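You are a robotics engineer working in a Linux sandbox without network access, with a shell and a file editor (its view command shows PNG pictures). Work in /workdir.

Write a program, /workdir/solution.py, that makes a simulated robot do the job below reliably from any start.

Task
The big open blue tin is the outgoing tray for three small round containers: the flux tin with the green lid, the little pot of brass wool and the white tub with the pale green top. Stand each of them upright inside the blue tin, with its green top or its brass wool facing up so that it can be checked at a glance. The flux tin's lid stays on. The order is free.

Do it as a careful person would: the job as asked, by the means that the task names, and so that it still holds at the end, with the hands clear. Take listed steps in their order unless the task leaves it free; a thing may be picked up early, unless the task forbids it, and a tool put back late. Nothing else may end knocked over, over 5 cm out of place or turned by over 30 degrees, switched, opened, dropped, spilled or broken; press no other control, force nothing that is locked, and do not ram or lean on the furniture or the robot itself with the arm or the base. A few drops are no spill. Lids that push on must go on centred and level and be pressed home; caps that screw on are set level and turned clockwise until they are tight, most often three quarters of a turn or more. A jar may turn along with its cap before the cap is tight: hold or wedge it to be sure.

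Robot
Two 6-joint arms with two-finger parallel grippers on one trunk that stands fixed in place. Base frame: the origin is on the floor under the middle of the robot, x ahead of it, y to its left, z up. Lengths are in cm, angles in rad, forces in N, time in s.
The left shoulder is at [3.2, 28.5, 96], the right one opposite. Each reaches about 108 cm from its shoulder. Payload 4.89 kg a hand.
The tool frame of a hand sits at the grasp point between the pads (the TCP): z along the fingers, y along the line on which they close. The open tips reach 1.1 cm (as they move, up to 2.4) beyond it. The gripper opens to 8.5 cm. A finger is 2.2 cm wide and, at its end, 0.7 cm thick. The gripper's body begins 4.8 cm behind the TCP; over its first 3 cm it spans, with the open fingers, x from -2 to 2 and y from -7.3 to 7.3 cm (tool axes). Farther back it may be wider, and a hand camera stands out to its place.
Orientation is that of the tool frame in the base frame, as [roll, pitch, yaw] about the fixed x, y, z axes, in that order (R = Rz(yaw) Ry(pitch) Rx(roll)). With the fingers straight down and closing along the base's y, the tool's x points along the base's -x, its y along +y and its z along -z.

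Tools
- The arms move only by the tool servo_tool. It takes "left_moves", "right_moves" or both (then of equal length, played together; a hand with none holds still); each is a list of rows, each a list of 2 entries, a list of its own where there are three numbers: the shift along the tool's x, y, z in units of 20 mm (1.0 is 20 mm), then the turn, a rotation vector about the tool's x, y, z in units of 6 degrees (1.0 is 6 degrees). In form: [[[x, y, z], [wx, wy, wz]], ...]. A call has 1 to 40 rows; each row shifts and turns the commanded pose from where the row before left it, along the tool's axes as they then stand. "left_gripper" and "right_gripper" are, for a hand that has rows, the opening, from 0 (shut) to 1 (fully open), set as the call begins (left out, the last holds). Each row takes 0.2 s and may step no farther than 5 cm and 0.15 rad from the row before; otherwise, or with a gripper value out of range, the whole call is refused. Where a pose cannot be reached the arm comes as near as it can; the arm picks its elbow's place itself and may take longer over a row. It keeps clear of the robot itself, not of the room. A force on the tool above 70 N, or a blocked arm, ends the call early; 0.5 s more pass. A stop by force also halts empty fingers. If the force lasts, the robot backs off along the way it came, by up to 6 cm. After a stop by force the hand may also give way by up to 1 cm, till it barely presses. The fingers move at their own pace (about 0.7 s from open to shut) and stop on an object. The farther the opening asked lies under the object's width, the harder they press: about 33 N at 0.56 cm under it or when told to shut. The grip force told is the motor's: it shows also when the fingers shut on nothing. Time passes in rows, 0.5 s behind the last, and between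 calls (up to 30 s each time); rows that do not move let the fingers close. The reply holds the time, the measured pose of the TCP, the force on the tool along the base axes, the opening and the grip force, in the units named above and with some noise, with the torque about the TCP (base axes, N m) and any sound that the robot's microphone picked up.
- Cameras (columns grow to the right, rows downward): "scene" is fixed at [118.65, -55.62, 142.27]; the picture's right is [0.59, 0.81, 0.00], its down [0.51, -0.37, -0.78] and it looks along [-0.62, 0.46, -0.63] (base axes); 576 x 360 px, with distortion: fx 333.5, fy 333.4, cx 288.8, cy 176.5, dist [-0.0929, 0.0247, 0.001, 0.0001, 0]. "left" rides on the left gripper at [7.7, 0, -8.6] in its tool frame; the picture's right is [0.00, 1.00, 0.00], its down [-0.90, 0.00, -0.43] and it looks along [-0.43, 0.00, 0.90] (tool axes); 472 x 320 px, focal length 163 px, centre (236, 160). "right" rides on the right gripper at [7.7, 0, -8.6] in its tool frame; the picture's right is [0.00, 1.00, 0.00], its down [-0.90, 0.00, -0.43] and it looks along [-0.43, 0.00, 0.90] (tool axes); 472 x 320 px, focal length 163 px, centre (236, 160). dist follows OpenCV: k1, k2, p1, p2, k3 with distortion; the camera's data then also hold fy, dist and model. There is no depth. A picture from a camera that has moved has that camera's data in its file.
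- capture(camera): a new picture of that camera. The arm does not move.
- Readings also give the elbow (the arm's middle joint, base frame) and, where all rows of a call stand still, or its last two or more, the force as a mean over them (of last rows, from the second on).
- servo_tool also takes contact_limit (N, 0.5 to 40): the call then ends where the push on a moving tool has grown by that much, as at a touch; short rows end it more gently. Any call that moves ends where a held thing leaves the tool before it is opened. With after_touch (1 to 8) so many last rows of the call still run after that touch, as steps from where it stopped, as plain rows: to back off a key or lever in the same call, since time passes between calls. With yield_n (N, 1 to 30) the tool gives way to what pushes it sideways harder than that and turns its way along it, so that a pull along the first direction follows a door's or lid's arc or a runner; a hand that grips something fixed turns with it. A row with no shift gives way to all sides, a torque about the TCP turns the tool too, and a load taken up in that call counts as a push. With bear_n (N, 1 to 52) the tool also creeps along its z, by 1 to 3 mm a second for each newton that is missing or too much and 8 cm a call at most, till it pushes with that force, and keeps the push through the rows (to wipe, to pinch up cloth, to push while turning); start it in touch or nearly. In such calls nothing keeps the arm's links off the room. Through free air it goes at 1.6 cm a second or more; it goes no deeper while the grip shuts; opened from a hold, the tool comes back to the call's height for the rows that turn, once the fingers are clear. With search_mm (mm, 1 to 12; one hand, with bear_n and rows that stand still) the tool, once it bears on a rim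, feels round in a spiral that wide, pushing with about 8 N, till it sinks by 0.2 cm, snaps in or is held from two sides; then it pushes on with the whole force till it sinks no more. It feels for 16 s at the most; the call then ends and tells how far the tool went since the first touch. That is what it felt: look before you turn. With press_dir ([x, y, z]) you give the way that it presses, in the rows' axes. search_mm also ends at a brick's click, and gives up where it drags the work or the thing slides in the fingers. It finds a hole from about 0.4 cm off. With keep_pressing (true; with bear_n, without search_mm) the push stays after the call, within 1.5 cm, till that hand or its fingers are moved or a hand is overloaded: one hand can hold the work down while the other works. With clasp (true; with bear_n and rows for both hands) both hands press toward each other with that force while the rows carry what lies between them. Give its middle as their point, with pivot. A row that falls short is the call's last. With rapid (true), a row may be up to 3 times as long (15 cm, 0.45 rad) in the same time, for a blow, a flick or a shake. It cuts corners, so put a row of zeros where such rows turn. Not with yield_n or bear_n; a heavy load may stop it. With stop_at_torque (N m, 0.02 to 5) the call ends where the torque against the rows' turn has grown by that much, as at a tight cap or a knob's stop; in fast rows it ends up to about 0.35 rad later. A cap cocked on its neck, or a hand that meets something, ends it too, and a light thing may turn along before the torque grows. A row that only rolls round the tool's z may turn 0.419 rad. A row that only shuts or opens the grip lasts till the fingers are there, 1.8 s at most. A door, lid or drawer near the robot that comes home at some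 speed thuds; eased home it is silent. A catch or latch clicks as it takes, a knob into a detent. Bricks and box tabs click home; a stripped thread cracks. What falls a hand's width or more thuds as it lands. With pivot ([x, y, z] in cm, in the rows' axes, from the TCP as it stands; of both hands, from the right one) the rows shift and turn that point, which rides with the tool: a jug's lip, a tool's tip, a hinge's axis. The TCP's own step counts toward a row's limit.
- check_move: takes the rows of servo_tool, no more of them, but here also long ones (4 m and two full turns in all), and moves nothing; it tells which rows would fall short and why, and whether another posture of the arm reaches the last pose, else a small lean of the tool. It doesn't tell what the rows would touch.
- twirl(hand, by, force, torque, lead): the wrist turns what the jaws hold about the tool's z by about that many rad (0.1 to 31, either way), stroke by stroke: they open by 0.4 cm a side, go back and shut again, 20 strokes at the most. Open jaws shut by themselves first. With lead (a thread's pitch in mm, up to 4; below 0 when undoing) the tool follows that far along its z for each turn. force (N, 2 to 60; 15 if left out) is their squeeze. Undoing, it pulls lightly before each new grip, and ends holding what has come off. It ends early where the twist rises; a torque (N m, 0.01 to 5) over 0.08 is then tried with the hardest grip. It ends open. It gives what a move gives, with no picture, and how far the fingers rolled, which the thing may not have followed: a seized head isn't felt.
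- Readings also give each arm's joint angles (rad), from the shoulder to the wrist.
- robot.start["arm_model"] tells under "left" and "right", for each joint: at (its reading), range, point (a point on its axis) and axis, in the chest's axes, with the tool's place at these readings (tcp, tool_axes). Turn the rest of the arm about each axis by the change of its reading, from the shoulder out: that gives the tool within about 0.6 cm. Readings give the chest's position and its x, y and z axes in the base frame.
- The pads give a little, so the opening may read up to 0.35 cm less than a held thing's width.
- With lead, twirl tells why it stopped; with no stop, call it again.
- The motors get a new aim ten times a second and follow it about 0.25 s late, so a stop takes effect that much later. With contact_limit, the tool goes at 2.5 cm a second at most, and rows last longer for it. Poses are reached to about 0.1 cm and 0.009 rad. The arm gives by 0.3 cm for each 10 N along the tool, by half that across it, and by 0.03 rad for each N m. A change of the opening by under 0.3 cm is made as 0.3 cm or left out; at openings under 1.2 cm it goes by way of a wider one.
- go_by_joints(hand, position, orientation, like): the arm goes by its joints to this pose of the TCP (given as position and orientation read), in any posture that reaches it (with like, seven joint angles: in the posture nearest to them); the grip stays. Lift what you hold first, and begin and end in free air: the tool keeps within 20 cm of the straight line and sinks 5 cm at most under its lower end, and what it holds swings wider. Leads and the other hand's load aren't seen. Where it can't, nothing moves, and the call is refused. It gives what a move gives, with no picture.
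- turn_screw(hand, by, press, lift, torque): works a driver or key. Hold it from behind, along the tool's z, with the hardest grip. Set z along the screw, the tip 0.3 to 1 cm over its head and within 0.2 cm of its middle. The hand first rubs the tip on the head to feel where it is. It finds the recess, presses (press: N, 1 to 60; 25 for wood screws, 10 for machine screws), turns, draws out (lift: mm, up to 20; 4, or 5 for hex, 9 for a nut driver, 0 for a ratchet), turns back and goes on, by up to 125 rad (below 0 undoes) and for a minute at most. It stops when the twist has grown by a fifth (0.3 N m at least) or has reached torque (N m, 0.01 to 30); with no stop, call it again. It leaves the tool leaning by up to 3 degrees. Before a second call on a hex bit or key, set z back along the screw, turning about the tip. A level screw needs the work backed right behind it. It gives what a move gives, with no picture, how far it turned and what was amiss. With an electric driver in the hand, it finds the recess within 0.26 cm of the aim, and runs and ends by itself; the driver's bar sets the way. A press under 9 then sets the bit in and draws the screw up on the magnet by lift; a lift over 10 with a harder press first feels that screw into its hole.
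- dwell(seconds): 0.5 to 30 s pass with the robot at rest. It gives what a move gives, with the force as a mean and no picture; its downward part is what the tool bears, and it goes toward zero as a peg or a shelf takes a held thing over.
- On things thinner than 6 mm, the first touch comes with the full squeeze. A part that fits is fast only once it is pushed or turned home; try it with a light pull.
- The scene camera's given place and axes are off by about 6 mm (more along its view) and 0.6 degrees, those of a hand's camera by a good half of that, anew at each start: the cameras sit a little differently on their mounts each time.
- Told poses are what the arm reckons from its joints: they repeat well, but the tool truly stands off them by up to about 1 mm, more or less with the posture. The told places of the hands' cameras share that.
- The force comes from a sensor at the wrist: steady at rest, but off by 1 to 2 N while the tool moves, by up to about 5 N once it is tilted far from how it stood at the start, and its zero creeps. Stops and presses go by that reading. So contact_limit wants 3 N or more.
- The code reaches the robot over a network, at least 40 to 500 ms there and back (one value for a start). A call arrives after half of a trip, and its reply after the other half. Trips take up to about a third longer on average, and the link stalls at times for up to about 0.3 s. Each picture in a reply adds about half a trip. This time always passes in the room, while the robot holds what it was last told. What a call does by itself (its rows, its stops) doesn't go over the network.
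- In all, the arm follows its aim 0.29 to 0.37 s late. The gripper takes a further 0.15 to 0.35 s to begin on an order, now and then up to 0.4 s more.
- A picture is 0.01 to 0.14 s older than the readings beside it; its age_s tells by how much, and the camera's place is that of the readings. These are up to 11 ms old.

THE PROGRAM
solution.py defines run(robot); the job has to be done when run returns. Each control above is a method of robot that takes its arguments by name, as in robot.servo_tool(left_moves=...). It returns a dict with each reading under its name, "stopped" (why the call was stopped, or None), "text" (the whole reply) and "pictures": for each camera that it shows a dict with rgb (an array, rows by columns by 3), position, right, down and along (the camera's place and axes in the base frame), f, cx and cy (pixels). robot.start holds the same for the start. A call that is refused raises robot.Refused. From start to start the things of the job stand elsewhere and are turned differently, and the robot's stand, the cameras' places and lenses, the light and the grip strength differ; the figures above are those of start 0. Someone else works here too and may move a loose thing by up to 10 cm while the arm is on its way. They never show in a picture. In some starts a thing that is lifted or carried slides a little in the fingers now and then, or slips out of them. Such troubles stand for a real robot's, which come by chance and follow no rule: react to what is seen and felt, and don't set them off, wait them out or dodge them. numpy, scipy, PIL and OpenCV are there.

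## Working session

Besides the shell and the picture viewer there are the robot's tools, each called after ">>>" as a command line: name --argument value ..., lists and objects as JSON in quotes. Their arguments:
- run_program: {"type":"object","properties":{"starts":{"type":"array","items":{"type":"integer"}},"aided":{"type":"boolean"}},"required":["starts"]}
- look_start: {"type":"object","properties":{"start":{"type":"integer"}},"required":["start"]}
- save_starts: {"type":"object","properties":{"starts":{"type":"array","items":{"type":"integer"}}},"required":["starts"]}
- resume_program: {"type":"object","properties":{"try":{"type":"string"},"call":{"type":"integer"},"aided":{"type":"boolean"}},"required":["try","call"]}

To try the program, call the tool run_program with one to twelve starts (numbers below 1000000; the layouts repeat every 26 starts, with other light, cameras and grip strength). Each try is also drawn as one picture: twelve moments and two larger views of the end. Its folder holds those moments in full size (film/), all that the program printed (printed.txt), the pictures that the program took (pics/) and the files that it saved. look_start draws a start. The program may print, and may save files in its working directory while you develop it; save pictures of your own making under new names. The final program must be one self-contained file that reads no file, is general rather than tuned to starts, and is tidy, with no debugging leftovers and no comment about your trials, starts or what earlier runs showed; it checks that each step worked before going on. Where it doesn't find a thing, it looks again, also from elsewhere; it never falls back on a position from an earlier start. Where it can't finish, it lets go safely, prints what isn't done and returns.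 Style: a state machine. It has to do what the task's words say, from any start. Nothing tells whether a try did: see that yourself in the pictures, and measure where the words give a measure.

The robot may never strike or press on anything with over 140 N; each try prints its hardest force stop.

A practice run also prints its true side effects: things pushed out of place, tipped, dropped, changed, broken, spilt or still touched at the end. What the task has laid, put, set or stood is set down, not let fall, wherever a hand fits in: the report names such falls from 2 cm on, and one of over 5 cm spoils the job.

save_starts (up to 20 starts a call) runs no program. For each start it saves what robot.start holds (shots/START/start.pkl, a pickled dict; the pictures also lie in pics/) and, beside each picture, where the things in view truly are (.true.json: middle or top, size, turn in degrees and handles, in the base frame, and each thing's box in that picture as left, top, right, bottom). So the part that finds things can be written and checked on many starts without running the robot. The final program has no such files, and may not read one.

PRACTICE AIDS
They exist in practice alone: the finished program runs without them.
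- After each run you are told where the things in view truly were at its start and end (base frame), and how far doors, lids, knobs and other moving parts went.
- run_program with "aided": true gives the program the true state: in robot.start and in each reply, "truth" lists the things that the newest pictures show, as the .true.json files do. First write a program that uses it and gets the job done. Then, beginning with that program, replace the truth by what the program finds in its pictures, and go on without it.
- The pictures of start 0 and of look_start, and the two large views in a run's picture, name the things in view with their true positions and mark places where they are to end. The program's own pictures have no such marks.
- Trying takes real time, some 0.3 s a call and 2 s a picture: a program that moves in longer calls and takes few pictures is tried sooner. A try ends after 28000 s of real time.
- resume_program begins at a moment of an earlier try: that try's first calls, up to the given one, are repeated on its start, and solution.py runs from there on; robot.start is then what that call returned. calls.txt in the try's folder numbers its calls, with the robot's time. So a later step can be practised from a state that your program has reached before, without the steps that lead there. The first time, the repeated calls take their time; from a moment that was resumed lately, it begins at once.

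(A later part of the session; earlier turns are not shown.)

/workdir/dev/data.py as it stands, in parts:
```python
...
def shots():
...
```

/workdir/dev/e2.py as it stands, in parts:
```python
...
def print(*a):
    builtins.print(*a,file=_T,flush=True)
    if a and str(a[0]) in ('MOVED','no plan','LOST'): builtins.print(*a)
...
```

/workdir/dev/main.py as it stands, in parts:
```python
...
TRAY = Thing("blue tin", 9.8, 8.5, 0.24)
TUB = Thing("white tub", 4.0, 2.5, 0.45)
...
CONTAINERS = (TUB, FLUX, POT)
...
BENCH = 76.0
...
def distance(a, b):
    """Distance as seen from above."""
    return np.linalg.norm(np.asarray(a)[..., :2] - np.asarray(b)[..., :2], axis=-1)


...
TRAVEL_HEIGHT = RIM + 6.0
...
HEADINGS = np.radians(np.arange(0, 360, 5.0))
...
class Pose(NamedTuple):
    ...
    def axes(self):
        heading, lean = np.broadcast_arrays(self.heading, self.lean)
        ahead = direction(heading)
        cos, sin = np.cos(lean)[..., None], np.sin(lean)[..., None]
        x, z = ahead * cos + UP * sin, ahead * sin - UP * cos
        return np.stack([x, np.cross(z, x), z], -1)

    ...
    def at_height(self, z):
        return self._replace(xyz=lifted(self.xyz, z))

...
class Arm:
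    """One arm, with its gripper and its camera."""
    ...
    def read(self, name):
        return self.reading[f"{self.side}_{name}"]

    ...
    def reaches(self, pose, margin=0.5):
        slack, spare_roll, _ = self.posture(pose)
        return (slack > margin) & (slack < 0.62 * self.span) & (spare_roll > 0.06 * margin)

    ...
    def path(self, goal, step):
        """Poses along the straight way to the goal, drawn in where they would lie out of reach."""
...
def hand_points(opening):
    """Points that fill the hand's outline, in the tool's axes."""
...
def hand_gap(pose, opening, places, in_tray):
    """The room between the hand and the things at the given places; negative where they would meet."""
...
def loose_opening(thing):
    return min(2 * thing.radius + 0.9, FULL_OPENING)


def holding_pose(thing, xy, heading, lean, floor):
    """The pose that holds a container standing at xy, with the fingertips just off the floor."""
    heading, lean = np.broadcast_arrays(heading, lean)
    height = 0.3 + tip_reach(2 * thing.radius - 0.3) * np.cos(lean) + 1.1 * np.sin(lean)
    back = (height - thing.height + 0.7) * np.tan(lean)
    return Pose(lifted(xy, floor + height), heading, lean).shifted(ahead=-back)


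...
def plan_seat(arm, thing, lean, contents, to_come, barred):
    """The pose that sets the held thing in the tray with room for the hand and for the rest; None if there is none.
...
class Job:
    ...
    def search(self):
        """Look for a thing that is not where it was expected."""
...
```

>>> run_program --starts '[10,26,27,28,29,30,31,32,33,34,35,36]' --aided true

```text
start 10: the program ran to its end; ended at 152 s after 76 calls; force stops 0; side effects: none; picture: runs/008_start10/film.png
truly, at the start (base frame, cm): flux tin middle [86.3, -12.7, 76.9], turned -45.0 degrees; spares tin middle [60.5, -2.3, 80.2], turned 132.0 degrees; brass wool tip cleaner middle [35.2, 12.6, 77.2], turned 80.0 degrees; tub of degreasing paste middle [83.7, -27.7, 77.2], turned -131.0 degrees; voltmeter dial middle [69.7, 27.3, 79.3], turned to 0.0 degrees (shut 0.0, open 90.0); black meter lead middle [59.5, 28.8, 76.3]; brass wool middle [35.2, 12.6, 78.1], slid to -0.0 (shut 0.0, open 1.1); red meter lead middle [70.7, 14.6, 76.3]; blue voltmeter middle [70.7, 28.3, 77.4], turned -45.0 degrees; six volt battery middle [47.4, 39.6, 81.3], turned -48.0 degrees; red meter probe middle [75.9, 22.9, 76.6], turned -135.0 degrees; six volt battery middle [51.9, 43.6, 81.3], turned -44.0 degrees; black meter clip middle [68.2, 36.4, 76.6], turned -45.0 degrees; six volt battery middle [56.4, 47.5, 81.3], turned -40.0 degrees
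truly, at the end (base frame, cm): flux tin middle [58.7, -6.5, 77.3], turned 90.0 degrees; spares tin middle [60.5, -2.3, 80.2], turned 132.0 degrees; brass wool tip cleaner middle [65.5, -3.5, 77.6], turned -107.0 degrees; tub of degreasing paste middle [58.8, 1.6, 77.6], turned -92.0 degrees; six volt battery middle [47.4, 39.6, 81.3], turned -48.0 degrees; six volt battery middle [51.9, 43.6, 81.3], turned -44.0 degrees; six volt battery middle [56.4, 47.5, 81.3], turned -40.0 degrees; black meter lead middle [59.5, 28.8, 76.3]; voltmeter dial middle [69.7, 27.3, 79.3], turned to 0.0 degrees (shut 0.0, open 90.0); black meter clip middle [68.2, 36.4, 76.6], turned -45.0 degrees; blue voltmeter middle [70.7, 28.3, 77.4], turned -45.0 degrees; flux tin lid middle [58.7, -6.5, 78.0], turned 90.0 degrees; red meter lead middle [70.7, 14.6, 76.3]; red meter probe middle [75.9, 22.9, 76.6], turned -135.0 degrees; bulb cap middle [81.7, 45.6, 84.9], turned -45.0 degrees; brass wool middle [65.5, -3.5, 78.5], slid to -0.0 (shut 0.0, open 1.1)
truly, parts that move: voltmeter dial turns from 0 (shut) to 90 (open) degrees: 0 at the start, 0 to 0 on the way, 0 at the end; brass wool slides from 0 (shut) to 11 (open) mm: -0 at the start, -0 to -0 on the way, -0 at the end; new power switch button slides from 0 (shut) to 3 (open) mm: -0 at the start, -0 to -0 on the way, -0 at the end; torch slider slides from 0 (shut) to 7 (open) mm: 0 at the start, 0 to 0 on the way, 0 at the end
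surv insp OK OK OK choo fini

start 26: the program ran to its end; ended at 271 s after 155 calls; force stops 0; side effects: none; picture: runs/008_start26/film.png
truly, at the start (base frame, cm): flux tin middle [86.3, -12.7, 76.9], turned -45.0 degrees; spares tin middle [60.8, -2.5, 80.2], turned -147.0 degrees; brass wool tip cleaner middle [37.0, 12.9, 77.2], turned -103.0 degrees; tub of degreasing paste middle [91.9, -22.1, 77.2], turned 3.0 degrees; voltmeter dial middle [69.7, 27.3, 79.3], turned to 0.0 degrees (shut 0.0, open 90.0); red meter lead middle [70.7, 14.6, 76.3]; blue voltmeter middle [70.7, 28.3, 77.4], turned -45.0 degrees; red meter probe middle [75.9, 22.9, 76.6], turned -135.0 degrees; black meter lead middle [59.5, 28.8, 76.3]; black meter clip middle [68.2, 36.4, 76.6], turned -45.0 degrees; bulb cap middle [86.2, 41.1, 84.9], turned -45.0 degrees; six volt battery middle [47.4, 39.6, 81.3], turned -48.0 degrees; six volt battery middle [51.9, 43.6, 81.3], turned -44.0 degrees; bulb cap middle [81.7, 45.6, 84.9], turned -45.0 degrees; flux tin lid middle [86.3, -12.7, 77.6], turned -45.0 degrees; six volt battery middle [56.4, 47.5, 81.3], turned -40.0 degrees
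truly, at the end (base frame, cm): flux tin middle [65.5, -2.8, 77.3], turned -170.0 degrees; spares tin middle [60.8, -2.5, 80.2], turned -147.0 degrees; brass wool tip cleaner middle [59.3, -7.5, 77.6], turned -28.0 degrees; tub of degreasing paste middle [58.5, 0.9, 77.6], turned 44.0 degrees; six volt battery middle [47.4, 39.6, 81.3], turned -48.0 degrees; six volt battery middle [51.9, 43.6, 81.3], turned -44.0 degrees; six volt battery middle [56.4, 47.5, 81.3], turned -40.0 degrees; black meter lead middle [59.5, 28.8, 76.3]; voltmeter dial middle [69.7, 27.3, 79.3], turned to 0.0 degrees (shut 0.0, open 90.0); black meter clip middle [68.2, 36.4, 76.6], turned -45.0 degrees; blue voltmeter middle [70.7, 28.3, 77.4], turned -45.0 degrees; brass wool middle [59.3, -7.5, 78.5], slid to -0.0 (shut 0.0, open 1.1); red meter lead middle [70.7, 14.6, 76.3]; red meter probe middle [75.9, 22.9, 76.6], turned -135.0 degrees; bulb cap middle [81.7, 45.6, 84.9], turned -45.0 degrees; screw dish middle [70.0, 55.9, 78.1], turned -45.0 degrees
truly, parts that move: voltmeter dial turns from 0 (shut) to 90 (open) degrees: 0 at the start, 0 to 0 on the way, 0 at the end; brass wool slides from 0 (shut) to 11 (open) mm: -0 at the start, -0 to -0 on the way, -0 at the end; new power switch button slides from 0 (shut) to 3 (open) mm: -0 at the start, -0 to -0 on the way, -0 at the end; worn power switch button slides from 0 (shut) to 3 (open) mm: -0 at the start, -0 to -0 on the way, -0 at the end; torch slider slides from 0 (shut) to 7 (open) mm: 0 at the start, 0 to 0 on the way, 0 at the end
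The white tub slipped out of the fingers.
The white tub slipped out of the fingers.
The white tub slipped out of the fingers.
The white tub slipped out of the fingers.
surv insp d G carr reco sear G reco sear G reco sear G reco sear OK OK h OK choo fini

start 27: the program ran to its end; ended at 162 s after 84 calls; force stops 0; side effects: none; picture: runs/008_start27/film.png
truly, at the start (base frame, cm): flux tin middle [89.8, -16.2, 76.9], turned -45.0 degrees; spares tin middle [63.1, -7.5, 80.2], turned 38.0 degrees; brass wool tip cleaner middle [39.5, 8.0, 77.2], turned -132.0 degrees; tub of degreasing paste middle [84.8, -31.7, 77.2], turned 58.0 degrees; brass wool middle [39.5, 8.0, 78.1], slid to -0.0 (shut 0.0, open 1.1); black meter lead middle [63.0, 25.3, 76.3]; six volt battery middle [50.9, 36.1, 81.3], turned -48.0 degrees; voltmeter dial middle [73.2, 23.8, 79.3], turned to 0.0 degrees (shut 0.0, open 90.0); six volt battery middle [55.4, 40.0, 81.3], turned -44.0 degrees; red meter lead middle [74.2, 11.1, 76.3]; blue voltmeter middle [74.2, 24.8, 77.4], turned -45.0 degrees; red meter probe middle [79.4, 19.4, 76.6], turned -135.0 degrees; black meter clip middle [71.7, 32.9, 76.6], turned -45.0 degrees; six volt battery middle [59.9, 44.0, 81.3], turned -40.0 degrees; bulb cap middle [85.2, 42.1, 84.9], turned -45.0 degrees
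truly, at the end (base frame, cm): spares tin middle [63.1, -7.5, 80.2], turned 38.0 degrees; brass wool tip cleaner middle [62.0, -12.4, 77.6], turned -52.0 degrees; tub of degreasing paste middle [60.8, -4.1, 77.6], turned 123.0 degrees; six volt battery middle [50.9, 36.1, 81.3], turned -48.0 degrees; six volt battery middle [55.4, 40.0, 81.3], turned -44.0 degrees; six volt battery middle [59.9, 44.0, 81.3], turned -40.0 degrees; black meter lead middle [63.0, 25.3, 76.3]; brass wool middle [62.0, -12.4, 78.5], slid to -0.0 (shut 0.0, open 1.1); black meter clip middle [71.7, 32.9, 76.6], turned -45.0 degrees; voltmeter dial middle [73.2, 23.8, 79.3], turned to 0.0 degrees (shut 0.0, open 90.0); blue voltmeter middle [74.2, 24.8, 77.4], turned -45.0 degrees; flux tin lid middle [68.6, -8.1, 78.0], turned -160.0 degrees
truly, parts that move: brass wool slides from 0 (shut) to 11 (open) mm: -0 at the start, -0 to -0 on the way, -0 at the end; voltmeter dial turns from 0 (shut) to 90 (open) degrees: 0 at the start, 0 to 0 on the way, 0 at the end; torch slider slides from 0 (shut) to 7 (open) mm: 0 at the start, 0 to 0 on the way, 0 at the end; new power switch button slides from 0 (shut) to 3 (open) mm: -0 at the start, -0 to -0 on the way, -0 at the end
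surv insp h d OK OK OK choo fini

start 28: the program ran to its end; ended at 166 s after 88 calls; force stops 0; side effects: none; picture: runs/008_start28/film.png
truly, at the start (base frame, cm): flux tin middle [93.3, -5.7, 76.9], turned -45.0 degrees; spares tin middle [69.4, 0.9, 80.2], turned 61.0 degrees; brass wool tip cleaner middle [49.6, 25.7, 77.2], turned -54.0 degrees; tub of degreasing paste middle [81.7, -14.0, 77.2], turned 62.0 degrees; six volt battery middle [54.4, 46.7, 81.3], turned -48.0 degrees; black meter lead middle [66.6, 35.9, 76.3]; voltmeter dial middle [76.8, 34.4, 79.3], turned to 0.0 degrees (shut 0.0, open 90.0); six volt battery middle [59.0, 50.6, 81.3], turned -44.0 degrees; brass wool middle [49.6, 25.7, 78.1], slid to -0.0 (shut 0.0, open 1.1); blue voltmeter middle [77.8, 35.4, 77.4], turned -45.0 degrees; six volt battery middle [63.5, 54.6, 81.3], turned -40.0 degrees; black meter clip middle [75.3, 43.5, 76.6], turned -45.0 degrees; red meter probe middle [83.0, 29.9, 76.6], turned -135.0 degrees; red meter lead middle [77.7, 21.7, 76.3]; bulb cap middle [88.7, 52.7, 84.9], turned -45.0 degrees; bulb cap middle [93.3, 48.2, 84.9], turned -45.0 degrees
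truly, at the end (base frame, cm): spares tin middle [69.4, 0.9, 80.2], turned 61.0 degrees; brass wool tip cleaner middle [74.1, 0.9, 77.6], turned 126.0 degrees; tub of degreasing paste middle [66.3, 4.0, 77.6], turned 127.0 degrees; six volt battery middle [54.4, 46.7, 81.3], turned -48.0 degrees; six volt battery middle [59.0, 50.6, 81.3], turned -44.0 degrees; black meter lead middle [66.6, 35.9, 76.3]; six volt battery middle [63.5, 54.6, 81.3], turned -40.0 degrees; voltmeter dial middle [76.8, 34.4, 79.3], turned to 0.0 degrees (shut 0.0, open 90.0); black meter clip middle [75.3, 43.5, 76.6], turned -45.0 degrees; blue voltmeter middle [77.8, 35.4, 77.4], turned -45.0 degrees
truly, parts that move: voltmeter dial turns from 0 (shut) to 90 (open) degrees: 0 at the start, 0 to 0 on the way, 0 at the end; brass wool slides from 0 (shut) to 11 (open) mm: -0 at the start, -0 to -0 on the way, -0 at the end; new power switch button slides from 0 (shut) to 3 (open) mm: -0 at the start, -0 to -0 on the way, -0 at the end
surv insp h d OK OK h OK choo fini

start 29: the program ran to its end; ended at 155 s after 75 calls; force stops 0; side effects: none; picture: runs/008_start29/film.png
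truly, at the start (base frame, cm): flux tin middle [93.3, -12.7, 76.9], turned -45.0 degrees; spares tin middle [69.5, -2.1, 80.2], turned -138.0 degrees; brass wool tip cleaner middle [54.0, 21.1, 77.2], turned 1.0 degrees; tub of degreasing paste middle [99.5, -22.3, 77.2], turned -113.0 degrees; brass wool middle [54.0, 21.1, 78.1], slid to -0.0 (shut 0.0, open 1.1); six volt battery middle [54.4, 39.6, 81.3], turned -48.0 degrees; black meter lead middle [66.6, 28.8, 76.3]; six volt battery middle [59.0, 43.6, 81.3], turned -44.0 degrees; voltmeter dial middle [76.8, 27.3, 79.3], turned to 0.0 degrees (shut 0.0, open 90.0); six volt battery middle [63.5, 47.5, 81.3], turned -40.0 degrees; blue voltmeter middle [77.8, 28.3, 77.4], turned -45.0 degrees; red meter lead middle [77.7, 14.6, 76.3]; black meter clip middle [75.3, 36.4, 76.6], turned -45.0 degrees; red meter probe middle [83.0, 22.9, 76.6], turned -135.0 degrees; flux tin lid middle [93.3, -12.7, 77.6], turned -45.0 degrees
truly, at the end (base frame, cm): flux tin middle [69.2, -6.9, 77.3], turned 125.0 degrees; spares tin middle [69.5, -2.1, 80.2], turned -138.0 degrees; brass wool tip cleaner middle [74.6, -2.0, 77.6], turned -175.0 degrees; tub of degreasing paste middle [66.7, 1.0, 77.6], turned -37.0 degrees; six volt battery middle [54.4, 39.6, 81.3], turned -48.0 degrees; six volt battery middle [59.0, 43.6, 81.3], turned -44.0 degrees; six volt battery middle [63.5, 47.5, 81.3], turned -40.0 degrees; black meter lead middle [66.6, 28.8, 76.3]; voltmeter dial middle [76.8, 27.3, 79.3], turned to 0.0 degrees (shut 0.0, open 90.0); black meter clip middle [75.3, 36.4, 76.6], turned -45.0 degrees; blue voltmeter middle [77.8, 28.3, 77.4], turned -45.0 degrees; flux tin lid middle [69.2, -6.9, 78.0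], turned 125.0 degrees
truly, parts that move: brass wool slides from 0 (shut) to 11 (open) mm: -0 at the start, -0 to -0 on the way, -0 at the end; voltmeter dial turns from 0 (shut) to 90 (open) degrees: 0 at the start, 0 to 0 on the way, 0 at the end; new power switch button slides from 0 (shut) to 3 (open) mm: -0 at the start, -0 to -0 on the way, -0 at the end; worn power switch button slides from 0 (shut) to 3 (open) mm: -0 at the start, -0 to -0 on the way, -0 at the end
surv insp OK OK OK choo fini

start 30: the program ran to its end; ended at 166 s after 78 calls; force stops 0; side effects: none; picture: runs/008_start30/film.png
truly, at the start (base frame, cm): flux tin middle [93.3, -19.8, 76.9], turned -45.0 degrees; spares tin middle [71.1, -15.2, 80.2], turned 40.0 degrees; brass wool tip cleaner middle [57.5, 12.4, 77.2], turned -135.0 degrees; tub of degreasing paste middle [100.6, -34.2, 77.2], turned 54.0 degrees; brass wool middle [57.5, 12.4, 78.1], slid to -0.0 (shut 0.0, open 1.1); six volt battery middle [54.4, 32.5, 81.3], turned -48.0 degrees; black meter lead middle [66.6, 21.8, 76.3]; voltmeter dial middle [76.8, 20.3, 79.3], turned to 0.0 degrees (shut 0.0, open 90.0); six volt battery middle [59.0, 36.5, 81.3], turned -44.0 degrees; blue voltmeter middle [77.8, 21.2, 77.4], turned -45.0 degrees; six volt battery middle [63.5, 40.5, 81.3], turned -40.0 degrees; red meter lead middle [77.7, 7.6, 76.3]; black meter clip middle [75.3, 29.3, 76.6], turned -45.0 degrees; red meter probe middle [83.0, 15.8, 76.6], turned -135.0 degrees; bulb cap middle [88.7, 38.6, 84.9], turned -45.0 degrees; bulb cap middle [93.3, 34.0, 84.9], turned -45.0 degrees
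truly, at the end (base frame, cm): spares tin middle [71.1, -15.2, 80.2], turned 40.0 degrees; brass wool tip cleaner middle [76.0, -14.6, 77.6], turned 50.0 degrees; tub of degreasing paste middle [67.9, -12.1, 77.6], turned 144.0 degrees; six volt battery middle [54.4, 32.5, 81.3], turned -48.0 degrees; six volt battery middle [59.0, 36.5, 81.3], turned -44.0 degrees; six volt battery middle [63.5, 40.5, 81.3], turned -40.0 degrees; black meter lead middle [66.6, 21.8, 76.3]; flux tin lid middle [70.6, -19.8, 78.0], turned 120.0 degrees; black meter clip middle [75.3, 29.3, 76.6], turned -45.0 degrees; voltmeter dial middle [76.8, 20.3, 79.3], turned to 0.0 degrees (shut 0.0, open 90.0); blue voltmeter middle [77.8, 21.2, 77.4], turned -45.0 degrees; brass wool middle [76.0, -14.6, 78.5], slid to -0.0 (shut 0.0, open 1.1)
truly, parts that move: brass wool slides from 0 (shut) to 11 (open) mm: -0 at the start, -0 to -0 on the way, -0 at the end; voltmeter dial turns from 0 (shut) to 90 (open) degrees: 0 at the start, 0 to 0 on the way, 0 at the end; torch slider slides from 0 (shut) to 7 (open) mm: 0 at the start, 0 to 0 on the way, 0 at the end; new power switch button slides from 0 (shut) to 3 (open) mm: -0 at the start, -0 to -0 on the way, -0 at the end
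surv insp OK OK h OK choo fini

start 31: the program ran to its end; ended at 257 s after 134 calls; force stops 0; side effects: none; picture: runs/008_start31/film.png
truly, at the start (base frame, cm): flux tin middle [93.3, -12.7, 76.9], turned -45.0 degrees; spares tin middle [73.6, -8.0, 80.2], turned -36.0 degrees; brass wool tip cleaner middle [57.2, 7.7, 77.2], turned 55.0 degrees; tub of degreasing paste middle [92.0, -36.5, 77.2], turned 149.0 degrees; voltmeter dial middle [76.8, 27.3, 79.3], turned to 0.0 degrees (shut 0.0, open 90.0); black meter lead middle [66.6, 28.9, 76.3]; blue voltmeter middle [77.8, 28.3, 77.4], turned -45.0 degrees; six volt battery middle [54.4, 39.6, 81.3], turned -48.0 degrees; red meter lead middle [77.7, 14.6, 76.3]; brass wool middle [57.2, 7.7, 78.1], slid to -0.0 (shut 0.0, open 1.1); red meter probe middle [83.0, 22.9, 76.6], turned -135.0 degrees; black meter clip middle [75.3, 36.4, 76.6], turned -45.0 degrees; six volt battery middle [59.0, 43.6, 81.3], turned -44.0 degrees; six volt battery middle [63.5, 47.5, 81.3], turned -40.0 degrees; unfinished LED bulb middle [88.7, 45.6, 80.9], turned -45.0 degrees; unfinished LED bulb middle [93.3, 41.1, 80.9], turned -45.0 degrees
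truly, at the end (base frame, cm): flux tin middle [73.1, -13.4, 77.3], turned 120.0 degrees; spares tin middle [73.6, -8.0, 80.2], turned -36.0 degrees; brass wool tip cleaner middle [78.7, -7.7, 77.6], turned -149.0 degrees; tub of degreasing paste middle [70.9, -5.2, 77.6], turned 4.0 degrees; six volt battery middle [54.4, 39.6, 81.3], turned -48.0 degrees; six volt battery middle [59.0, 43.6, 81.3], turned -44.0 degrees; black meter lead middle [66.6, 28.9, 76.3]; voltmeter dial middle [76.8, 27.3, 79.3], turned to 0.0 degrees (shut 0.0, open 90.0); black meter clip middle [75.3, 36.4, 76.6], turned -45.0 degrees; blue voltmeter middle [77.8, 28.3, 77.4], turned -45.0 degrees; flux tin lid middle [73.1, -13.4, 78.0], turned 120.0 degrees
truly, parts that move: voltmeter dial turns from 0 (shut) to 90 (open) degrees: 0 at the start, 0 to 0 on the way, 0 at the end; brass wool slides from 0 (shut) to 11 (open) mm: -0 at the start, -0 to -0 on the way, -0 at the end; new power switch button slides from 0 (shut) to 3 (open) mm: -0 at the start, -0 to -0 on the way, -0 at the end; torch slider slides from 0 (shut) to 7 (open) mm: 0 at the start, 0 to 0 on the way, 0 at the end; soldering iron switch turns from -12 (shut) to 12 (open) degrees: -12 at the start, -12 to -12 on the way, -12 at the end
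The white tub slipped out of the fingers.
The white tub slipped out of the fingers.
The pot of brass wool slipped out of the fingers.
surv insp G reco sear G reco sear OK OK G reco sear OK choo fini

start 32: the program ran to its end; ended at 233 s after 118 calls; force stops 0; side effects: none; picture: runs/008_start32/film.png
truly, at the start (base frame, cm): flux tin middle [86.3, -12.7, 76.9], turned -45.0 degrees; spares tin middle [68.2, -6.8, 80.2], turned -135.0 degrees; brass wool tip cleaner middle [50.7, 20.7, 77.2], turned 153.0 degrees; tub of degreasing paste middle [81.4, -23.8, 77.2], turned 96.0 degrees; voltmeter dial middle [69.7, 27.3, 79.3], turned to 0.0 degrees (shut 0.0, open 90.0); blue voltmeter middle [70.7, 28.3, 77.4], turned -45.0 degrees; black meter clip middle [68.2, 36.4, 76.6], turned -45.0 degrees; black meter lead middle [59.5, 28.9, 76.3]; red meter probe middle [75.9, 22.9, 76.6], turned -135.0 degrees; bulb cap middle [81.7, 45.6, 84.9], turned -45.0 degrees; bulb cap middle [86.2, 41.1, 84.9], turned -45.0 degrees; six volt battery middle [51.9, 43.6, 81.3], turned -44.0 degrees; red meter lead middle [70.7, 14.6, 76.3]; six volt battery middle [56.4, 47.5, 81.3], turned -40.0 degrees; brass wool middle [50.7, 20.7, 78.1], slid to -0.0 (shut 0.0, open 1.1); six volt battery middle [47.4, 39.6, 81.3], turned -48.0 degrees
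truly, at the end (base frame, cm): spares tin middle [68.2, -6.8, 80.2], turned -135.0 degrees; brass wool tip cleaner middle [73.3, -8.0, 77.6], turned -40.0 degrees; tub of degreasing paste middle [66.6, -3.0, 77.6], turned 146.0 degrees; six volt battery middle [47.4, 39.6, 81.3], turned -48.0 degrees; six volt battery middle [51.9, 43.6, 81.3], turned -44.0 degrees; six volt battery middle [56.4, 47.5, 81.3], turned -40.0 degrees; black meter lead middle [59.5, 28.9, 76.3]; voltmeter dial middle [69.7, 27.3, 79.3], turned to 0.0 degrees (shut 0.0, open 90.0); black meter clip middle [68.2, 36.4, 76.6], turned -45.0 degrees; blue voltmeter middle [70.7, 28.3, 77.4], turned -45.0 degrees; flux tin lid middle [66.8, -11.3, 78.0], turned 90.0 degrees; red meter lead middle [70.7, 14.6, 76.3]; red meter probe middle [75.9, 22.9, 76.6], turned -135.0 degrees; bulb cap middle [81.7, 45.6, 84.9], turned -45.0 degrees
truly, parts that move: voltmeter dial turns from 0 (shut) to 90 (open) degrees: 0 at the start, 0 to 0 on the way, 0 at the end; brass wool slides from 0 (shut) to 11 (open) mm: -0 at the start, -0 to -0 on the way, -0 at the end; new power switch button slides from 0 (shut) to 3 (open) mm: -0 at the start, -0 to -0 on the way, -0 at the end
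The white tub slipped out of the fingers.
The white tub slipped out of the fingers.
surv insp h G carr reco sear G reco sear OK OK h OK choo fini

start 33: the program ran to its end; ended at 149 s after 75 calls; force stops 0; side effects: none; picture: runs/008_start33/film.png
truly, at the start (base frame, cm): spares tin middle [75.6, 4.6, 80.2], turned -132.0 degrees; brass wool tip cleaner middle [58.5, 28.9, 77.2], turned -106.0 degrees; tub of degreasing paste middle [106.8, -22.7, 77.2], turned 51.0 degrees; brass wool middle [58.5, 28.9, 78.1], slid to -0.0 (shut 0.0, open 1.1); black meter lead middle [70.1, 32.4, 76.3]; six volt battery middle [58.0, 43.1, 81.3], turned -48.0 degrees; voltmeter dial middle [80.3, 30.8, 79.3], turned to 0.0 degrees (shut 0.0, open 90.0); six volt battery middle [62.5, 47.1, 81.3], turned -44.0 degrees; red meter lead middle [81.3, 18.1, 76.3]; blue voltmeter middle [81.3, 31.8, 77.4], turned -45.0 degrees; red meter probe middle [86.5, 26.4, 76.6], turned -135.0 degrees; black meter clip middle [78.8, 39.9, 76.6], turned -45.0 degrees; six volt battery middle [67.0, 51.1, 81.3], turned -40.0 degrees; flux tin lid middle [96.9, -9.2, 77.6], turned -45.0 degrees
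truly, at the end (base frame, cm): spares tin middle [75.6, 4.6, 80.2], turned -132.0 degrees; brass wool tip cleaner middle [74.8, -0.6, 77.6], turned -30.0 degrees; tub of degreasing paste middle [73.3, 7.7, 77.6], turned 160.0 degrees; six volt battery middle [58.0, 43.1, 81.3], turned -48.0 degrees; six volt battery middle [62.5, 47.1, 81.3], turned -44.0 degrees; six volt battery middle [67.0, 51.1, 81.3], turned -40.0 degrees; black meter lead middle [70.1, 32.4, 76.3]; voltmeter dial middle [80.3, 30.8, 79.3], turned to 0.0 degrees (shut 0.0, open 90.0)
truly, parts that move: brass wool slides from 0 (shut) to 11 (open) mm: -0 at the start, -0 to -0 on the way, -0 at the end; voltmeter dial turns from 0 (shut) to 90 (open) degrees: 0 at the start, 0 to 0 on the way, 0 at the end; new power switch button slides from 0 (shut) to 3 (open) mm: -0 at the start, -0 to -0 on the way, -0 at the end; torch slider slides from 0 (shut) to 7 (open) mm: 0 at the start, 0 to 0 on the way, 0 at the end
surv insp OK OK OK choo fini

start 34: the program ran to its end; ended at 146 s after 75 calls; force stops 0; side effects: none; picture: runs/008_start34/film.png
truly, at the start (base frame, cm): flux tin middle [93.3, -12.7, 76.9], turned -45.0 degrees; spares tin middle [73.5, -3.1, 80.2], turned 33.0 degrees; brass wool tip cleaner middle [52.9, 8.5, 77.2], turned 126.0 degrees; tub of degreasing paste middle [93.3, -33.7, 77.2], turned 24.0 degrees; brass wool middle [52.9, 8.5, 78.1], slid to -0.0 (shut 0.0, open 1.1); black meter lead middle [66.6, 28.8, 76.3]; six volt battery middle [54.4, 39.6, 81.3], turned -48.0 degrees; voltmeter dial middle [76.8, 27.3, 79.3], turned to 0.0 degrees (shut 0.0, open 90.0); red meter lead middle [77.7, 14.6, 76.3]; six volt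 battery middle [59.0, 43.6, 81.3], turned -44.0 degrees; blue voltmeter middle [77.8, 28.3, 77.4], turned -45.0 degrees; red meter probe middle [83.0, 22.9, 76.6], turned -135.0 degrees
truly, at the end (base frame, cm): spares tin middle [73.5, -3.1, 80.2], turned 33.0 degrees; brass wool tip cleaner middle [70.7, -7.5, 77.6], turned -179.0 degrees; tub of degreasing paste middle [72.4, 0.8, 77.6], turned 74.0 degrees; six volt battery middle [54.4, 39.6, 81.3], turned -48.0 degrees; six volt battery middle [59.0, 43.6, 81.3], turned -44.0 degrees; six volt battery middle [63.5, 47.5, 81.3], turned -40.0 degrees; black meter lead middle [66.6, 28.8, 76.3]; voltmeter dial middle [76.8, 27.3, 79.3], turned to 0.0 degrees (shut 0.0, open 90.0); black meter clip middle [75.3, 36.4, 76.6], turned -45.0 degrees; blue voltmeter middle [77.8, 28.3, 77.4], turned -45.0 degrees; brass wool middle [70.7, -7.5, 78.5], slid to -0.0 (shut 0.0, open 1.1)
truly, parts that move: brass wool slides from 0 (shut) to 11 (open) mm: -0 at the start, -0 to -0 on the way, -0 at the end; voltmeter dial turns from 0 (shut) to 90 (open) degrees: 0 at the start, 0 to 0 on the way, 0 at the end; new power switch button slides from 0 (shut) to 3 (open) mm: -0 at the start, -0 to -0 on the way, -0 at the end; torch slider slides from 0 (shut) to 7 (open) mm: 0 at the start, 0 to 0 on the way, 0 at the end
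surv insp OK OK OK choo fini

start 35: the program ran to its end; ended at 183 s after 84 calls; force stops 0; side effects: none; picture: runs/008_start35/film.png
truly, at the start (base frame, cm): flux tin middle [89.8, -16.3, 76.9], turned -45.0 degrees; spares tin middle [68.9, -12.4, 80.2], turned -41.0 degrees; brass wool tip cleaner middle [59.9, 10.5, 77.2], turned -83.0 degrees; tub of degreasing paste middle [95.7, -40.4, 77.2], turned -35.0 degrees; voltmeter dial middle [73.3, 23.8, 79.3], turned to 0.0 degrees (shut 0.0, open 90.0); brass wool middle [59.9, 10.5, 78.1], slid to -0.0 (shut 0.0, open 1.1); blue voltmeter middle [74.2, 24.7, 77.4], turned -45.0 degrees; black meter lead middle [63.0, 25.3, 76.3]; red meter lead middle [74.2, 11.1, 76.3]; red meter probe middle [79.4, 19.3, 76.6], turned -135.0 degrees; black meter clip middle [71.7, 32.8, 76.6], turned -45.0 degrees; six volt battery middle [50.9, 36.1, 81.3], turned -48.0 degrees; six volt battery middle [55.4, 40.0, 81.3], turned -44.0 degrees; six volt battery middle [60.0, 44.0, 81.3], turned -40.0 degrees; bulb cap middle [85.2, 42.1, 84.9], turned -45.0 degrees; bulb cap middle [89.7, 37.5, 84.9], turned -45.0 degrees
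truly, at the end (base frame, cm): spares tin middle [68.9, -12.4, 80.2], turned -42.0 degrees; brass wool tip cleaner middle [67.0, -17.2, 77.6], turned -14.0 degrees; tub of degreasing paste middle [67.1, -8.7, 77.6], turned 29.0 degrees; six volt battery middle [50.9, 36.1, 81.3], turned -48.0 degrees; six volt battery middle [55.4, 40.0, 81.3], turned -44.0 degrees; six volt battery middle [60.0, 44.0, 81.3], turned -40.0 degrees; black meter lead middle [63.0, 25.3, 76.3]; brass wool middle [67.0, -17.2, 78.5], slid to -0.0 (shut 0.0, open 1.1); black meter clip middle [71.7, 32.8, 76.6], turned -45.0 degrees; voltmeter dial middle [73.3, 23.8, 79.3], turned to 0.0 degrees (shut 0.0, open 90.0); blue voltmeter middle [74.2, 24.7, 77.4], turned -45.0 degrees; flux tin lid middle [73.8, -13.8, 78.0], turned -170.0 degrees
truly, parts that move: voltmeter dial turns from 0 (shut) to 90 (open) degrees: 0 at the start, 0 to 0 on the way, 0 at the end; brass wool slides from 0 (shut) to 11 (open) mm: -0 at the start, -0 to -0 on the way, -0 at the end; power strip switch turns from -12 (shut) to 12 (open) degrees: 12 at the start, 12 to 12 on the way, 12 at the end; worn power switch button slides from 0 (shut) to 3 (open) mm: -0 at the start, -0 to -0 on the way, -0 at the end; torch slider slides from 0 (shut) to 7 (open) mm: 0 at the start, 0 to 0 on the way, 0 at the end; soldering iron switch turns from -12 (shut) to 12 (open) degrees: -12 at the start, -12 to -12 on the way, -12 at the end; new power switch button slides from 0 (shut) to 3 (open) mm: -0 at the start, -0 to -0 on the way, -0 at the end
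surv insp d OK h OK OK choo fini

start 36: the program ran to its end; ended at 165 s after 76 calls; force stops 0; side effects: none; picture: runs/008_start36/film.png
truly, at the start (base frame, cm): flux tin middle [86.3, -12.7, 76.9], turned -45.0 degrees; spares tin middle [60.5, -2.2, 80.2], turned 132.0 degrees; brass wool tip cleaner middle [35.2, 12.6, 77.2], turned 80.0 degrees; tub of degreasing paste middle [83.7, -27.7, 77.2], turned -131.0 degrees; voltmeter dial middle [69.7, 27.3, 79.3], turned to 0.0 degrees (shut 0.0, open 90.0); red meter lead middle [70.7, 14.6, 76.3]; blue voltmeter middle [70.7, 28.3, 77.4], turned -45.0 degrees; red meter probe middle [75.9, 22.9, 76.6], turned -135.0 degrees; black meter lead middle [59.5, 28.9, 76.3]; black meter clip middle [68.2, 36.4, 76.6], turned -45.0 degrees; six volt battery middle [47.4, 39.6, 81.3], turned -48.0 degrees; six volt battery middle [51.9, 43.6, 81.3], turned -44.0 degrees; bulb cap middle [81.7, 45.6, 84.9], turned -45.0 degrees; six volt battery middle [56.4, 47.5, 81.3], turned -40.0 degrees; flux tin lid middle [86.3, -12.7, 77.6], turned -45.0 degrees; brass wool middle [35.2, 12.6, 78.1], slid to -0.0 (shut 0.0, open 1.1)
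truly, at the end (base frame, cm): flux tin middle [59.1, -7.4, 77.3], turned 90.0 degrees; spares tin middle [60.5, -2.2, 80.2], turned 132.0 degrees; brass wool tip cleaner middle [65.5, -3.2, 77.6], turned -106.0 degrees; tub of degreasing paste middle [58.1, 1.1, 77.6], turned -82.0 degrees; six volt battery middle [47.4, 39.6, 81.3], turned -48.0 degrees; six volt battery middle [51.9, 43.6, 81.3], turned -44.0 degrees; six volt battery middle [56.4, 47.5, 81.3], turned -40.0 degrees; black meter lead middle [59.5, 28.9, 76.3]; voltmeter dial middle [69.7, 27.3, 79.3], turned to 0.0 degrees (shut 0.0, open 90.0); black meter clip middle [68.2, 36.4, 76.6], turned -45.0 degrees; blue voltmeter middle [70.7, 28.3, 77.4], turned -45.0 degrees; flux tin lid middle [59.1, -7.4, 78.0], turned 90.0 degrees; red meter lead middle [70.7, 14.6, 76.3]; red meter probe middle [75.9, 22.9, 76.6], turned -135.0 degrees; brass wool middle [65.5, -3.2, 78.5], slid to -0.0 (shut 0.0, open 1.1)
truly, parts that move: voltmeter dial turns from 0 (shut) to 90 (open) degrees: 0 at the start, 0 to 0 on the way, 0 at the end; brass wool slides from 0 (shut) to 11 (open) mm: -0 at the start, -0 to -0 on the way, -0 at the end; new power switch button slides from 0 (shut) to 3 (open) mm: -0 at the start, -0 to -0 on the way, -0 at the end; torch slider slides from 0 (shut) to 7 (open) mm: 0 at the start, 0 to 0 on the way, 0 at the end
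surv insp OK OK OK choo fini
```

```bash
cd /workdir && cat > dev/slips.py <<'E'
import re,glob,sys,pickle,numpy as np
for f in sorted(glob.glob(sys.argv[1])):
    L=open(f).read().split('\n'); out=[]
    for i,l in enumerate(L):
        if l.startswith('LIFT'):
            th=l.split()[1]; g=L[i-3]; 
            if 'gf' not in g: continue
            t0=float(re.search(r't=([\d.]+)',g)[1]); gf=re.search(r'gf ([\d.]+)',g)[1]; w=re.search(r' w ([\d.]+)',g)[1]; lean=re.search(r' l(-?\d+)',g)[1]
            p0=np.array(re.search(r'\[(.*?)\]',g)[1].split(),float)
            res='ok'
            for m in L[i+1:]:
                if m.startswith(('RELEASE','RECOVER')): break
                if m[:1].isupper(): st=m.split()[0]
                if 'left the' in m:
                    p=np.array(re.search(r'\[(.*?)\]',m)[1].split(),float)
                    res=f"SLIP+{float(re.search(r't=([0-9.]+)',m)[1])-t0:.1f}s up{p[2]-p0[2]:.0f} far{np.linalg.norm((p-p0)[:2]):.0f}"
            out.append(f"{th} {gf}N w{w} l{lean} {res}")
    if any('SLIP' in o for o in out) or len(sys.argv)>2: print(f[5:-10],' | '.join(out))
E
python3 dev/slips.py 'runs/00[678]_*/trace.txt' all | cut -c1-330
```

```text
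006_start0 tub 26.9N w7.92 l25 ok | flux 31.3N w5.92 l25 ok | pot 30.2N w6.2 l25 ok
006_start21 tub 31.6N w7.96 l25 ok | flux 32.9N w5.85 l25 SLIP+2.1s up7 far0 | flux 32.0N w5.85 l25 SLIP+2.7s up12 far0 | flux 30.4N w5.77 l25 ok | pot 30.3N w6.1 l24 ok
006_start24 tub 33.1N w7.92 l25 ok | flux 38.5N w5.92 l25 ok | pot 36.0N w6.21 l25 ok
006_start7 tub 27.2N w8.0 l30 ok | flux 29.7N w5.92 l25 ok | pot 28.4N w6.2 l25 ok
007_start10 tub 29.1N w7.96 l25 SLIP+2.0s up9 far0 | tub 29.5N w7.99 l25 SLIP+2.3s up10 far0 | flux 32.8N w5.92 l25 ok | pot 30.1N w6.15 l25 ok
007_start12 tub 27.4N w7.96 l25 SLIP+5.4s up13 far30 | tub 27.7N w7.99 l25 SLIP+2.5s up12 far0 | tub 27.3N w7.96 l25 ok | flux 29.3N w5.92 l25 SLIP+2.0s up9 far0 | flux 28.9N w5.92 l25 ok | pot 25.1N w5.99 l25 ok
007_start13 tub 29.4N w7.92 l25 ok | flux 30.3N w5.77 l25 ok | pot 31.0N w6.15 l25 ok
007_start14 tub 27.2N w8.0 l25 ok | flux 29.4N w5.92 l25 ok | pot 26.1N w6.16 l25 ok
007_start16 tub 34.6N w7.95 l25 ok | flux 37.3N w5.91 l25 ok | pot 39.3N w6.0 l25 ok
007_start18 tub 30.6N w7.95 l25 ok | flux 29.5N w5.76 l25 ok | pot 29.6N w6.11 l25 ok
007_start19 tub 23.3N w8.0 l25 SLIP+1.7s up6 far0 | tub 21.7N w7.88 l25 SLIP+2.0s up8 far0 | tub 22.1N w7.92 l25 SLIP+4.5s up13 far8 | tub 23.1N w7.96 l25 ok | flux 23.1N w5.76 l25 SLIP+2.5s up12 far0 | flux 26.3N w5.93 l25 ok | pot 26.5N w6.0 l25 ok
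007_start20 tub 27.7N w7.96 l25 ok | flux 30.6N w5.92 l25 SLIP+3.0s up12 far0 | flux 31.3N w5.92 l25 ok | pot 31.7N w6.0 l25 SLIP+2.2s up8 far0 | pot 31.7N w6.0 l25 ok
007_start3 tub 27.8N w7.92 l25 ok | flux 32.8N w5.92 l25 ok | pot 33.6N w6.0 l25 ok
007_start5 tub 31.2N w7.88 l25 ok | flux 36.8N w5.93 l25 ok | pot 37.4N w6.0 l25 ok
007_start6 tub 37.8N w7.97 l25 ok | flux 42.0N w5.92 l25 ok | pot 42.8N w6.04 l25 ok
007_start8 tub 32.8N w7.95 l25 ok | flux 36.9N w5.92 l25 ok | pot 37.3N w6.0 l25 ok
008_start10 tub 27.5N w7.89 l25 ok | flux 32.2N w5.92 l25 ok | pot 29.3N w6.15 l25 ok
008_start26 tub 29.1N w7.96 l25 SLIP+5.2s up13 far22 | tub 29.2N w7.99 l25 SLIP+2.4s up10 far0 | tub 28.7N w7.99 l25 SLIP+2.8s up12 far0 | tub 27.0N w7.92 l25 SLIP+2.6s up11 far0 | tub 26.4N w7.88 l25 ok | flux 32.5N w5.92 l25 ok | pot 29.6N w6.22 l25 ok
008_start27 tub 29.8N w7.99 l25 ok | flux 30.9N w5.89 l25 ok | pot 30.1N w6.19 l25 ok
008_start28 tub 26.2N w7.9 l25 ok | flux 30.7N w5.92 l25 ok | pot 26.8N w6.11 l25 ok
008_start29 tub 29.7N w7.92 l25 ok | flux 35.2N w5.92 l25 ok | pot 29.4N w6.0 l25 ok
008_start30 tub 35.0N w7.89 l25 ok | flux 38.4N w5.89 l25 ok | pot 38.7N w6.21 l25 ok
008_start31 tub 33.4N w7.88 l25 SLIP+2.5s up10 far0 | tub 37.0N w8.0 l25 SLIP+2.4s up9 far0 | tub 36.0N w7.96 l25 ok | flux 40.0N w5.92 l25 ok | pot 36.2N w6.16 l25 SLIP+2.5s up10 far0 | pot 41.0N w6.08 l25 ok
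008_start32 tub 30.4N w7.96 l25 SLIP+5.0s up13 far4 | tub 30.8N w7.96 l25 SLIP+2.2s up6 far0 | tub 31.2N w7.96 l25 ok | flux 34.4N w5.92 l25 ok | pot 35.2N w6.08 l25 ok
008_start33 tub 32.6N w8.01 l30 ok | flux 35.2N w5.92 l25 ok | pot 32.8N w6.2 l25 ok
008_start34 tub 29.4N w7.96 l25 ok | flux 31.5N w5.92 l25 ok | pot 32.8N w6.0 l25 ok
008_start35 tub 29.8N w7.96 l25 ok | flux 30.7N w5.88 l25 ok | pot 28.3N w6.1 l25 ok
008_start36 tub 37.4N w7.97 l25 ok | flux 43.2N w5.92 l25 ok | pot 38.2N w6.2 l25 ok
```

```bash
cd /workdir && cat > dev/moves.py <<'E'
import pickle,glob,sys,numpy as np
np.set_printoptions(precision=1,suppress=True)
for f in sorted(glob.glob(sys.argv[1])):
    L=pickle.load(open(f,'rb'))
    for a,b in zip(L,L[1:]):
        for k in b['true']:
            if k in a['true'] and b['tag'].split()[0] in('descend','hover','grip') or k=='tray' and k in a['true']:
                p,q=a['true'][k][0],b['true'][k][0]
                if np.linalg.norm(p-q)>2.5 and b['true'][k][1]<76.2 and a['true'][k][1]<76.2:
                    base=np.array([6,42 if k=='pot' else -42])
                    print(f[5:-8],b['tag'],k,p,q,'d %.1f'%np.linalg.norm(p-q),'R %.0f->%.0f'%(np.linalg.norm(p-base),np.linalg.norm(q-base)),'to',{n:round(float(np.linalg.norm(q-t[0])),1) for n,t in b['true'].items() if n!=k and np.linalg.norm(q-t[0])<20})
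E
python3 dev/moves.py 'runs/00[678]_*/log.pkl'; cat > /tmp/t.py <<'E'
import sys; sys.path[:0]=['/workdir/dev']
from data import *
exec(open('/workdir/dev/main.py').read())
class Rb: pass
r=Rb(); r.start=pickle.load(open('/workdir/shots/7/start.pkl','rb')); arms=[Arm(r,'left'),Arm(r,'right')]; a=arms[1]
print('tub R in layouts',sorted(round(float(distance(d['true']['tub'][0],a.shoulder))) for d in shots() if d['cam']=='scene')[-8:])
for lean in range(20,70,5):
    R=np.arange(85,125,.5); best=[]
    for top in (False,True):
        ok=[]
        for x in R:
            h=holding_pose(TUB,a.shoulder[:2]+(x,0),HEADINGS,np.radians(lean),BENCH)
            ok.append((a.reaches(h)&(a.reaches(h.at_height(TRAVEL_HEIGHT),.3) if top else True)).any())
        best.append(R[np.array(ok)].max())
    gaps=[]
    for th in CONTAINERS:
        c={TRAY:np.array([70.,-5])}; s=plan_seat(a,th,np.radians(lean),c,{},[])
        gaps.append(None if s is None else round(float(hand_gap(s,loose_opening(th),c,True)),1))
    h=holding_pose(TUB,np.zeros(2),0.,np.radians(lean),0); low=(h.xyz+hand_points(8.5)@h.axes().T)
    print(lean,'reach',best,'seat gaps',gaps,'tcp',h.xyz.round(1),'lowest non-finger',low[hand_points(8.5)[:,2]<-3.5][:,2].min().round(1))
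E
python3 /tmp/t.py
```

```text
006_start0 descend tub tub [ 91.9 -22. ] [ 87.9 -26.1] d 5.7 R 88->83 to {'flux': 13.5}
006_start21 descend tub tub [80.7 -8.7] [ 82.8 -16.6] d 8.2 R 82->81 to {'flux': 15.2}
007_start14 descend pot pot [46.1  9.4] [49.7  2.4] d 7.9 R 52->59 to {'flux': 19.3, 'tray': 17.4, 'tub': 13.8}
007_start16 descend pot pot [48.9 15.4] [42.6 14.2] d 6.4 R 50->46 to {}
007_start19 descend tub tub [ 94.6 -19.5] [ 85.6 -23.1] d 9.7 R 91->82 to {'flux': 14.5}
008_start26 descend tub tub [ 91.9 -22.1] [ 86.2 -27. ] d 7.5 R 88->82 to {'flux': 14.3}
008_start27 descend tub tub [ 84.8 -31.7] [ 89.2 -35.1] d 5.6 R 79->83 to {'flux': 18.9}
008_start28 descend tub tub [ 81.7 -14. ] [ 87.  -11.1] d 6.0 R 81->87 to {'flux': 8.3}
008_start35 descend tub tub [ 95.7 -40.4] [ 96.3 -47. ] d 6.6 R 90->90 to {}
tub R in layouts [95, 96, 96, 100, 103, 103, 104, 104]
20 reach [np.float64(99.5), np.float64(98.5)] seat gaps [1.8, 1.9, 1.8] tcp [-0.1  0.   2. ] lowest non-finger 5.1
25 reach [np.float64(101.5), np.float64(100.5)] seat gaps [1.9, 2.1, 2.0] tcp [-0.1  0.   2. ] lowest non-finger 4.9
30 reach [np.float64(103.0), np.float64(102.5)] seat gaps [1.8, 2.1, 2.1] tcp [-0.2  0.   2.1] lowest non-finger 4.6
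35 reach [np.float64(104.0), np.float64(104.0)] seat gaps [1.4, 1.9, 1.7] tcp [-0.2  0.   2.1] lowest non-finger 4.3
40 reach [np.float64(105.0), np.float64(105.0)] seat gaps [0.9, 1.1, 1.2] tcp [-0.2  0.   2.1] lowest non-finger 4.0
45 reach [np.float64(106.0), np.float64(106.0)] seat gaps [0.4, 0.6, 0.8] tcp [-0.3  0.   2.1] lowest non-finger 3.7
50 reach [np.float64(106.5), np.float64(106.5)] seat gaps [None, None, 0.4] tcp [-0.3  0.   2. ] lowest non-finger 3.2
55 reach [np.float64(107.0), np.float64(107.0)] seat gaps [None, None, None] tcp [-0.3  0.   2. ] lowest non-finger 2.2
60 reach [np.float64(107.0), np.float64(107.0)] seat gaps [None, None, None] tcp [-0.3  0.   2. ] lowest non-finger 1.2
65 reach [np.float64(106.5), np.float64(106.5)] seat gaps [None, None, None] tcp [-0.2  0.   1.9] lowest non-finger 0.3
```

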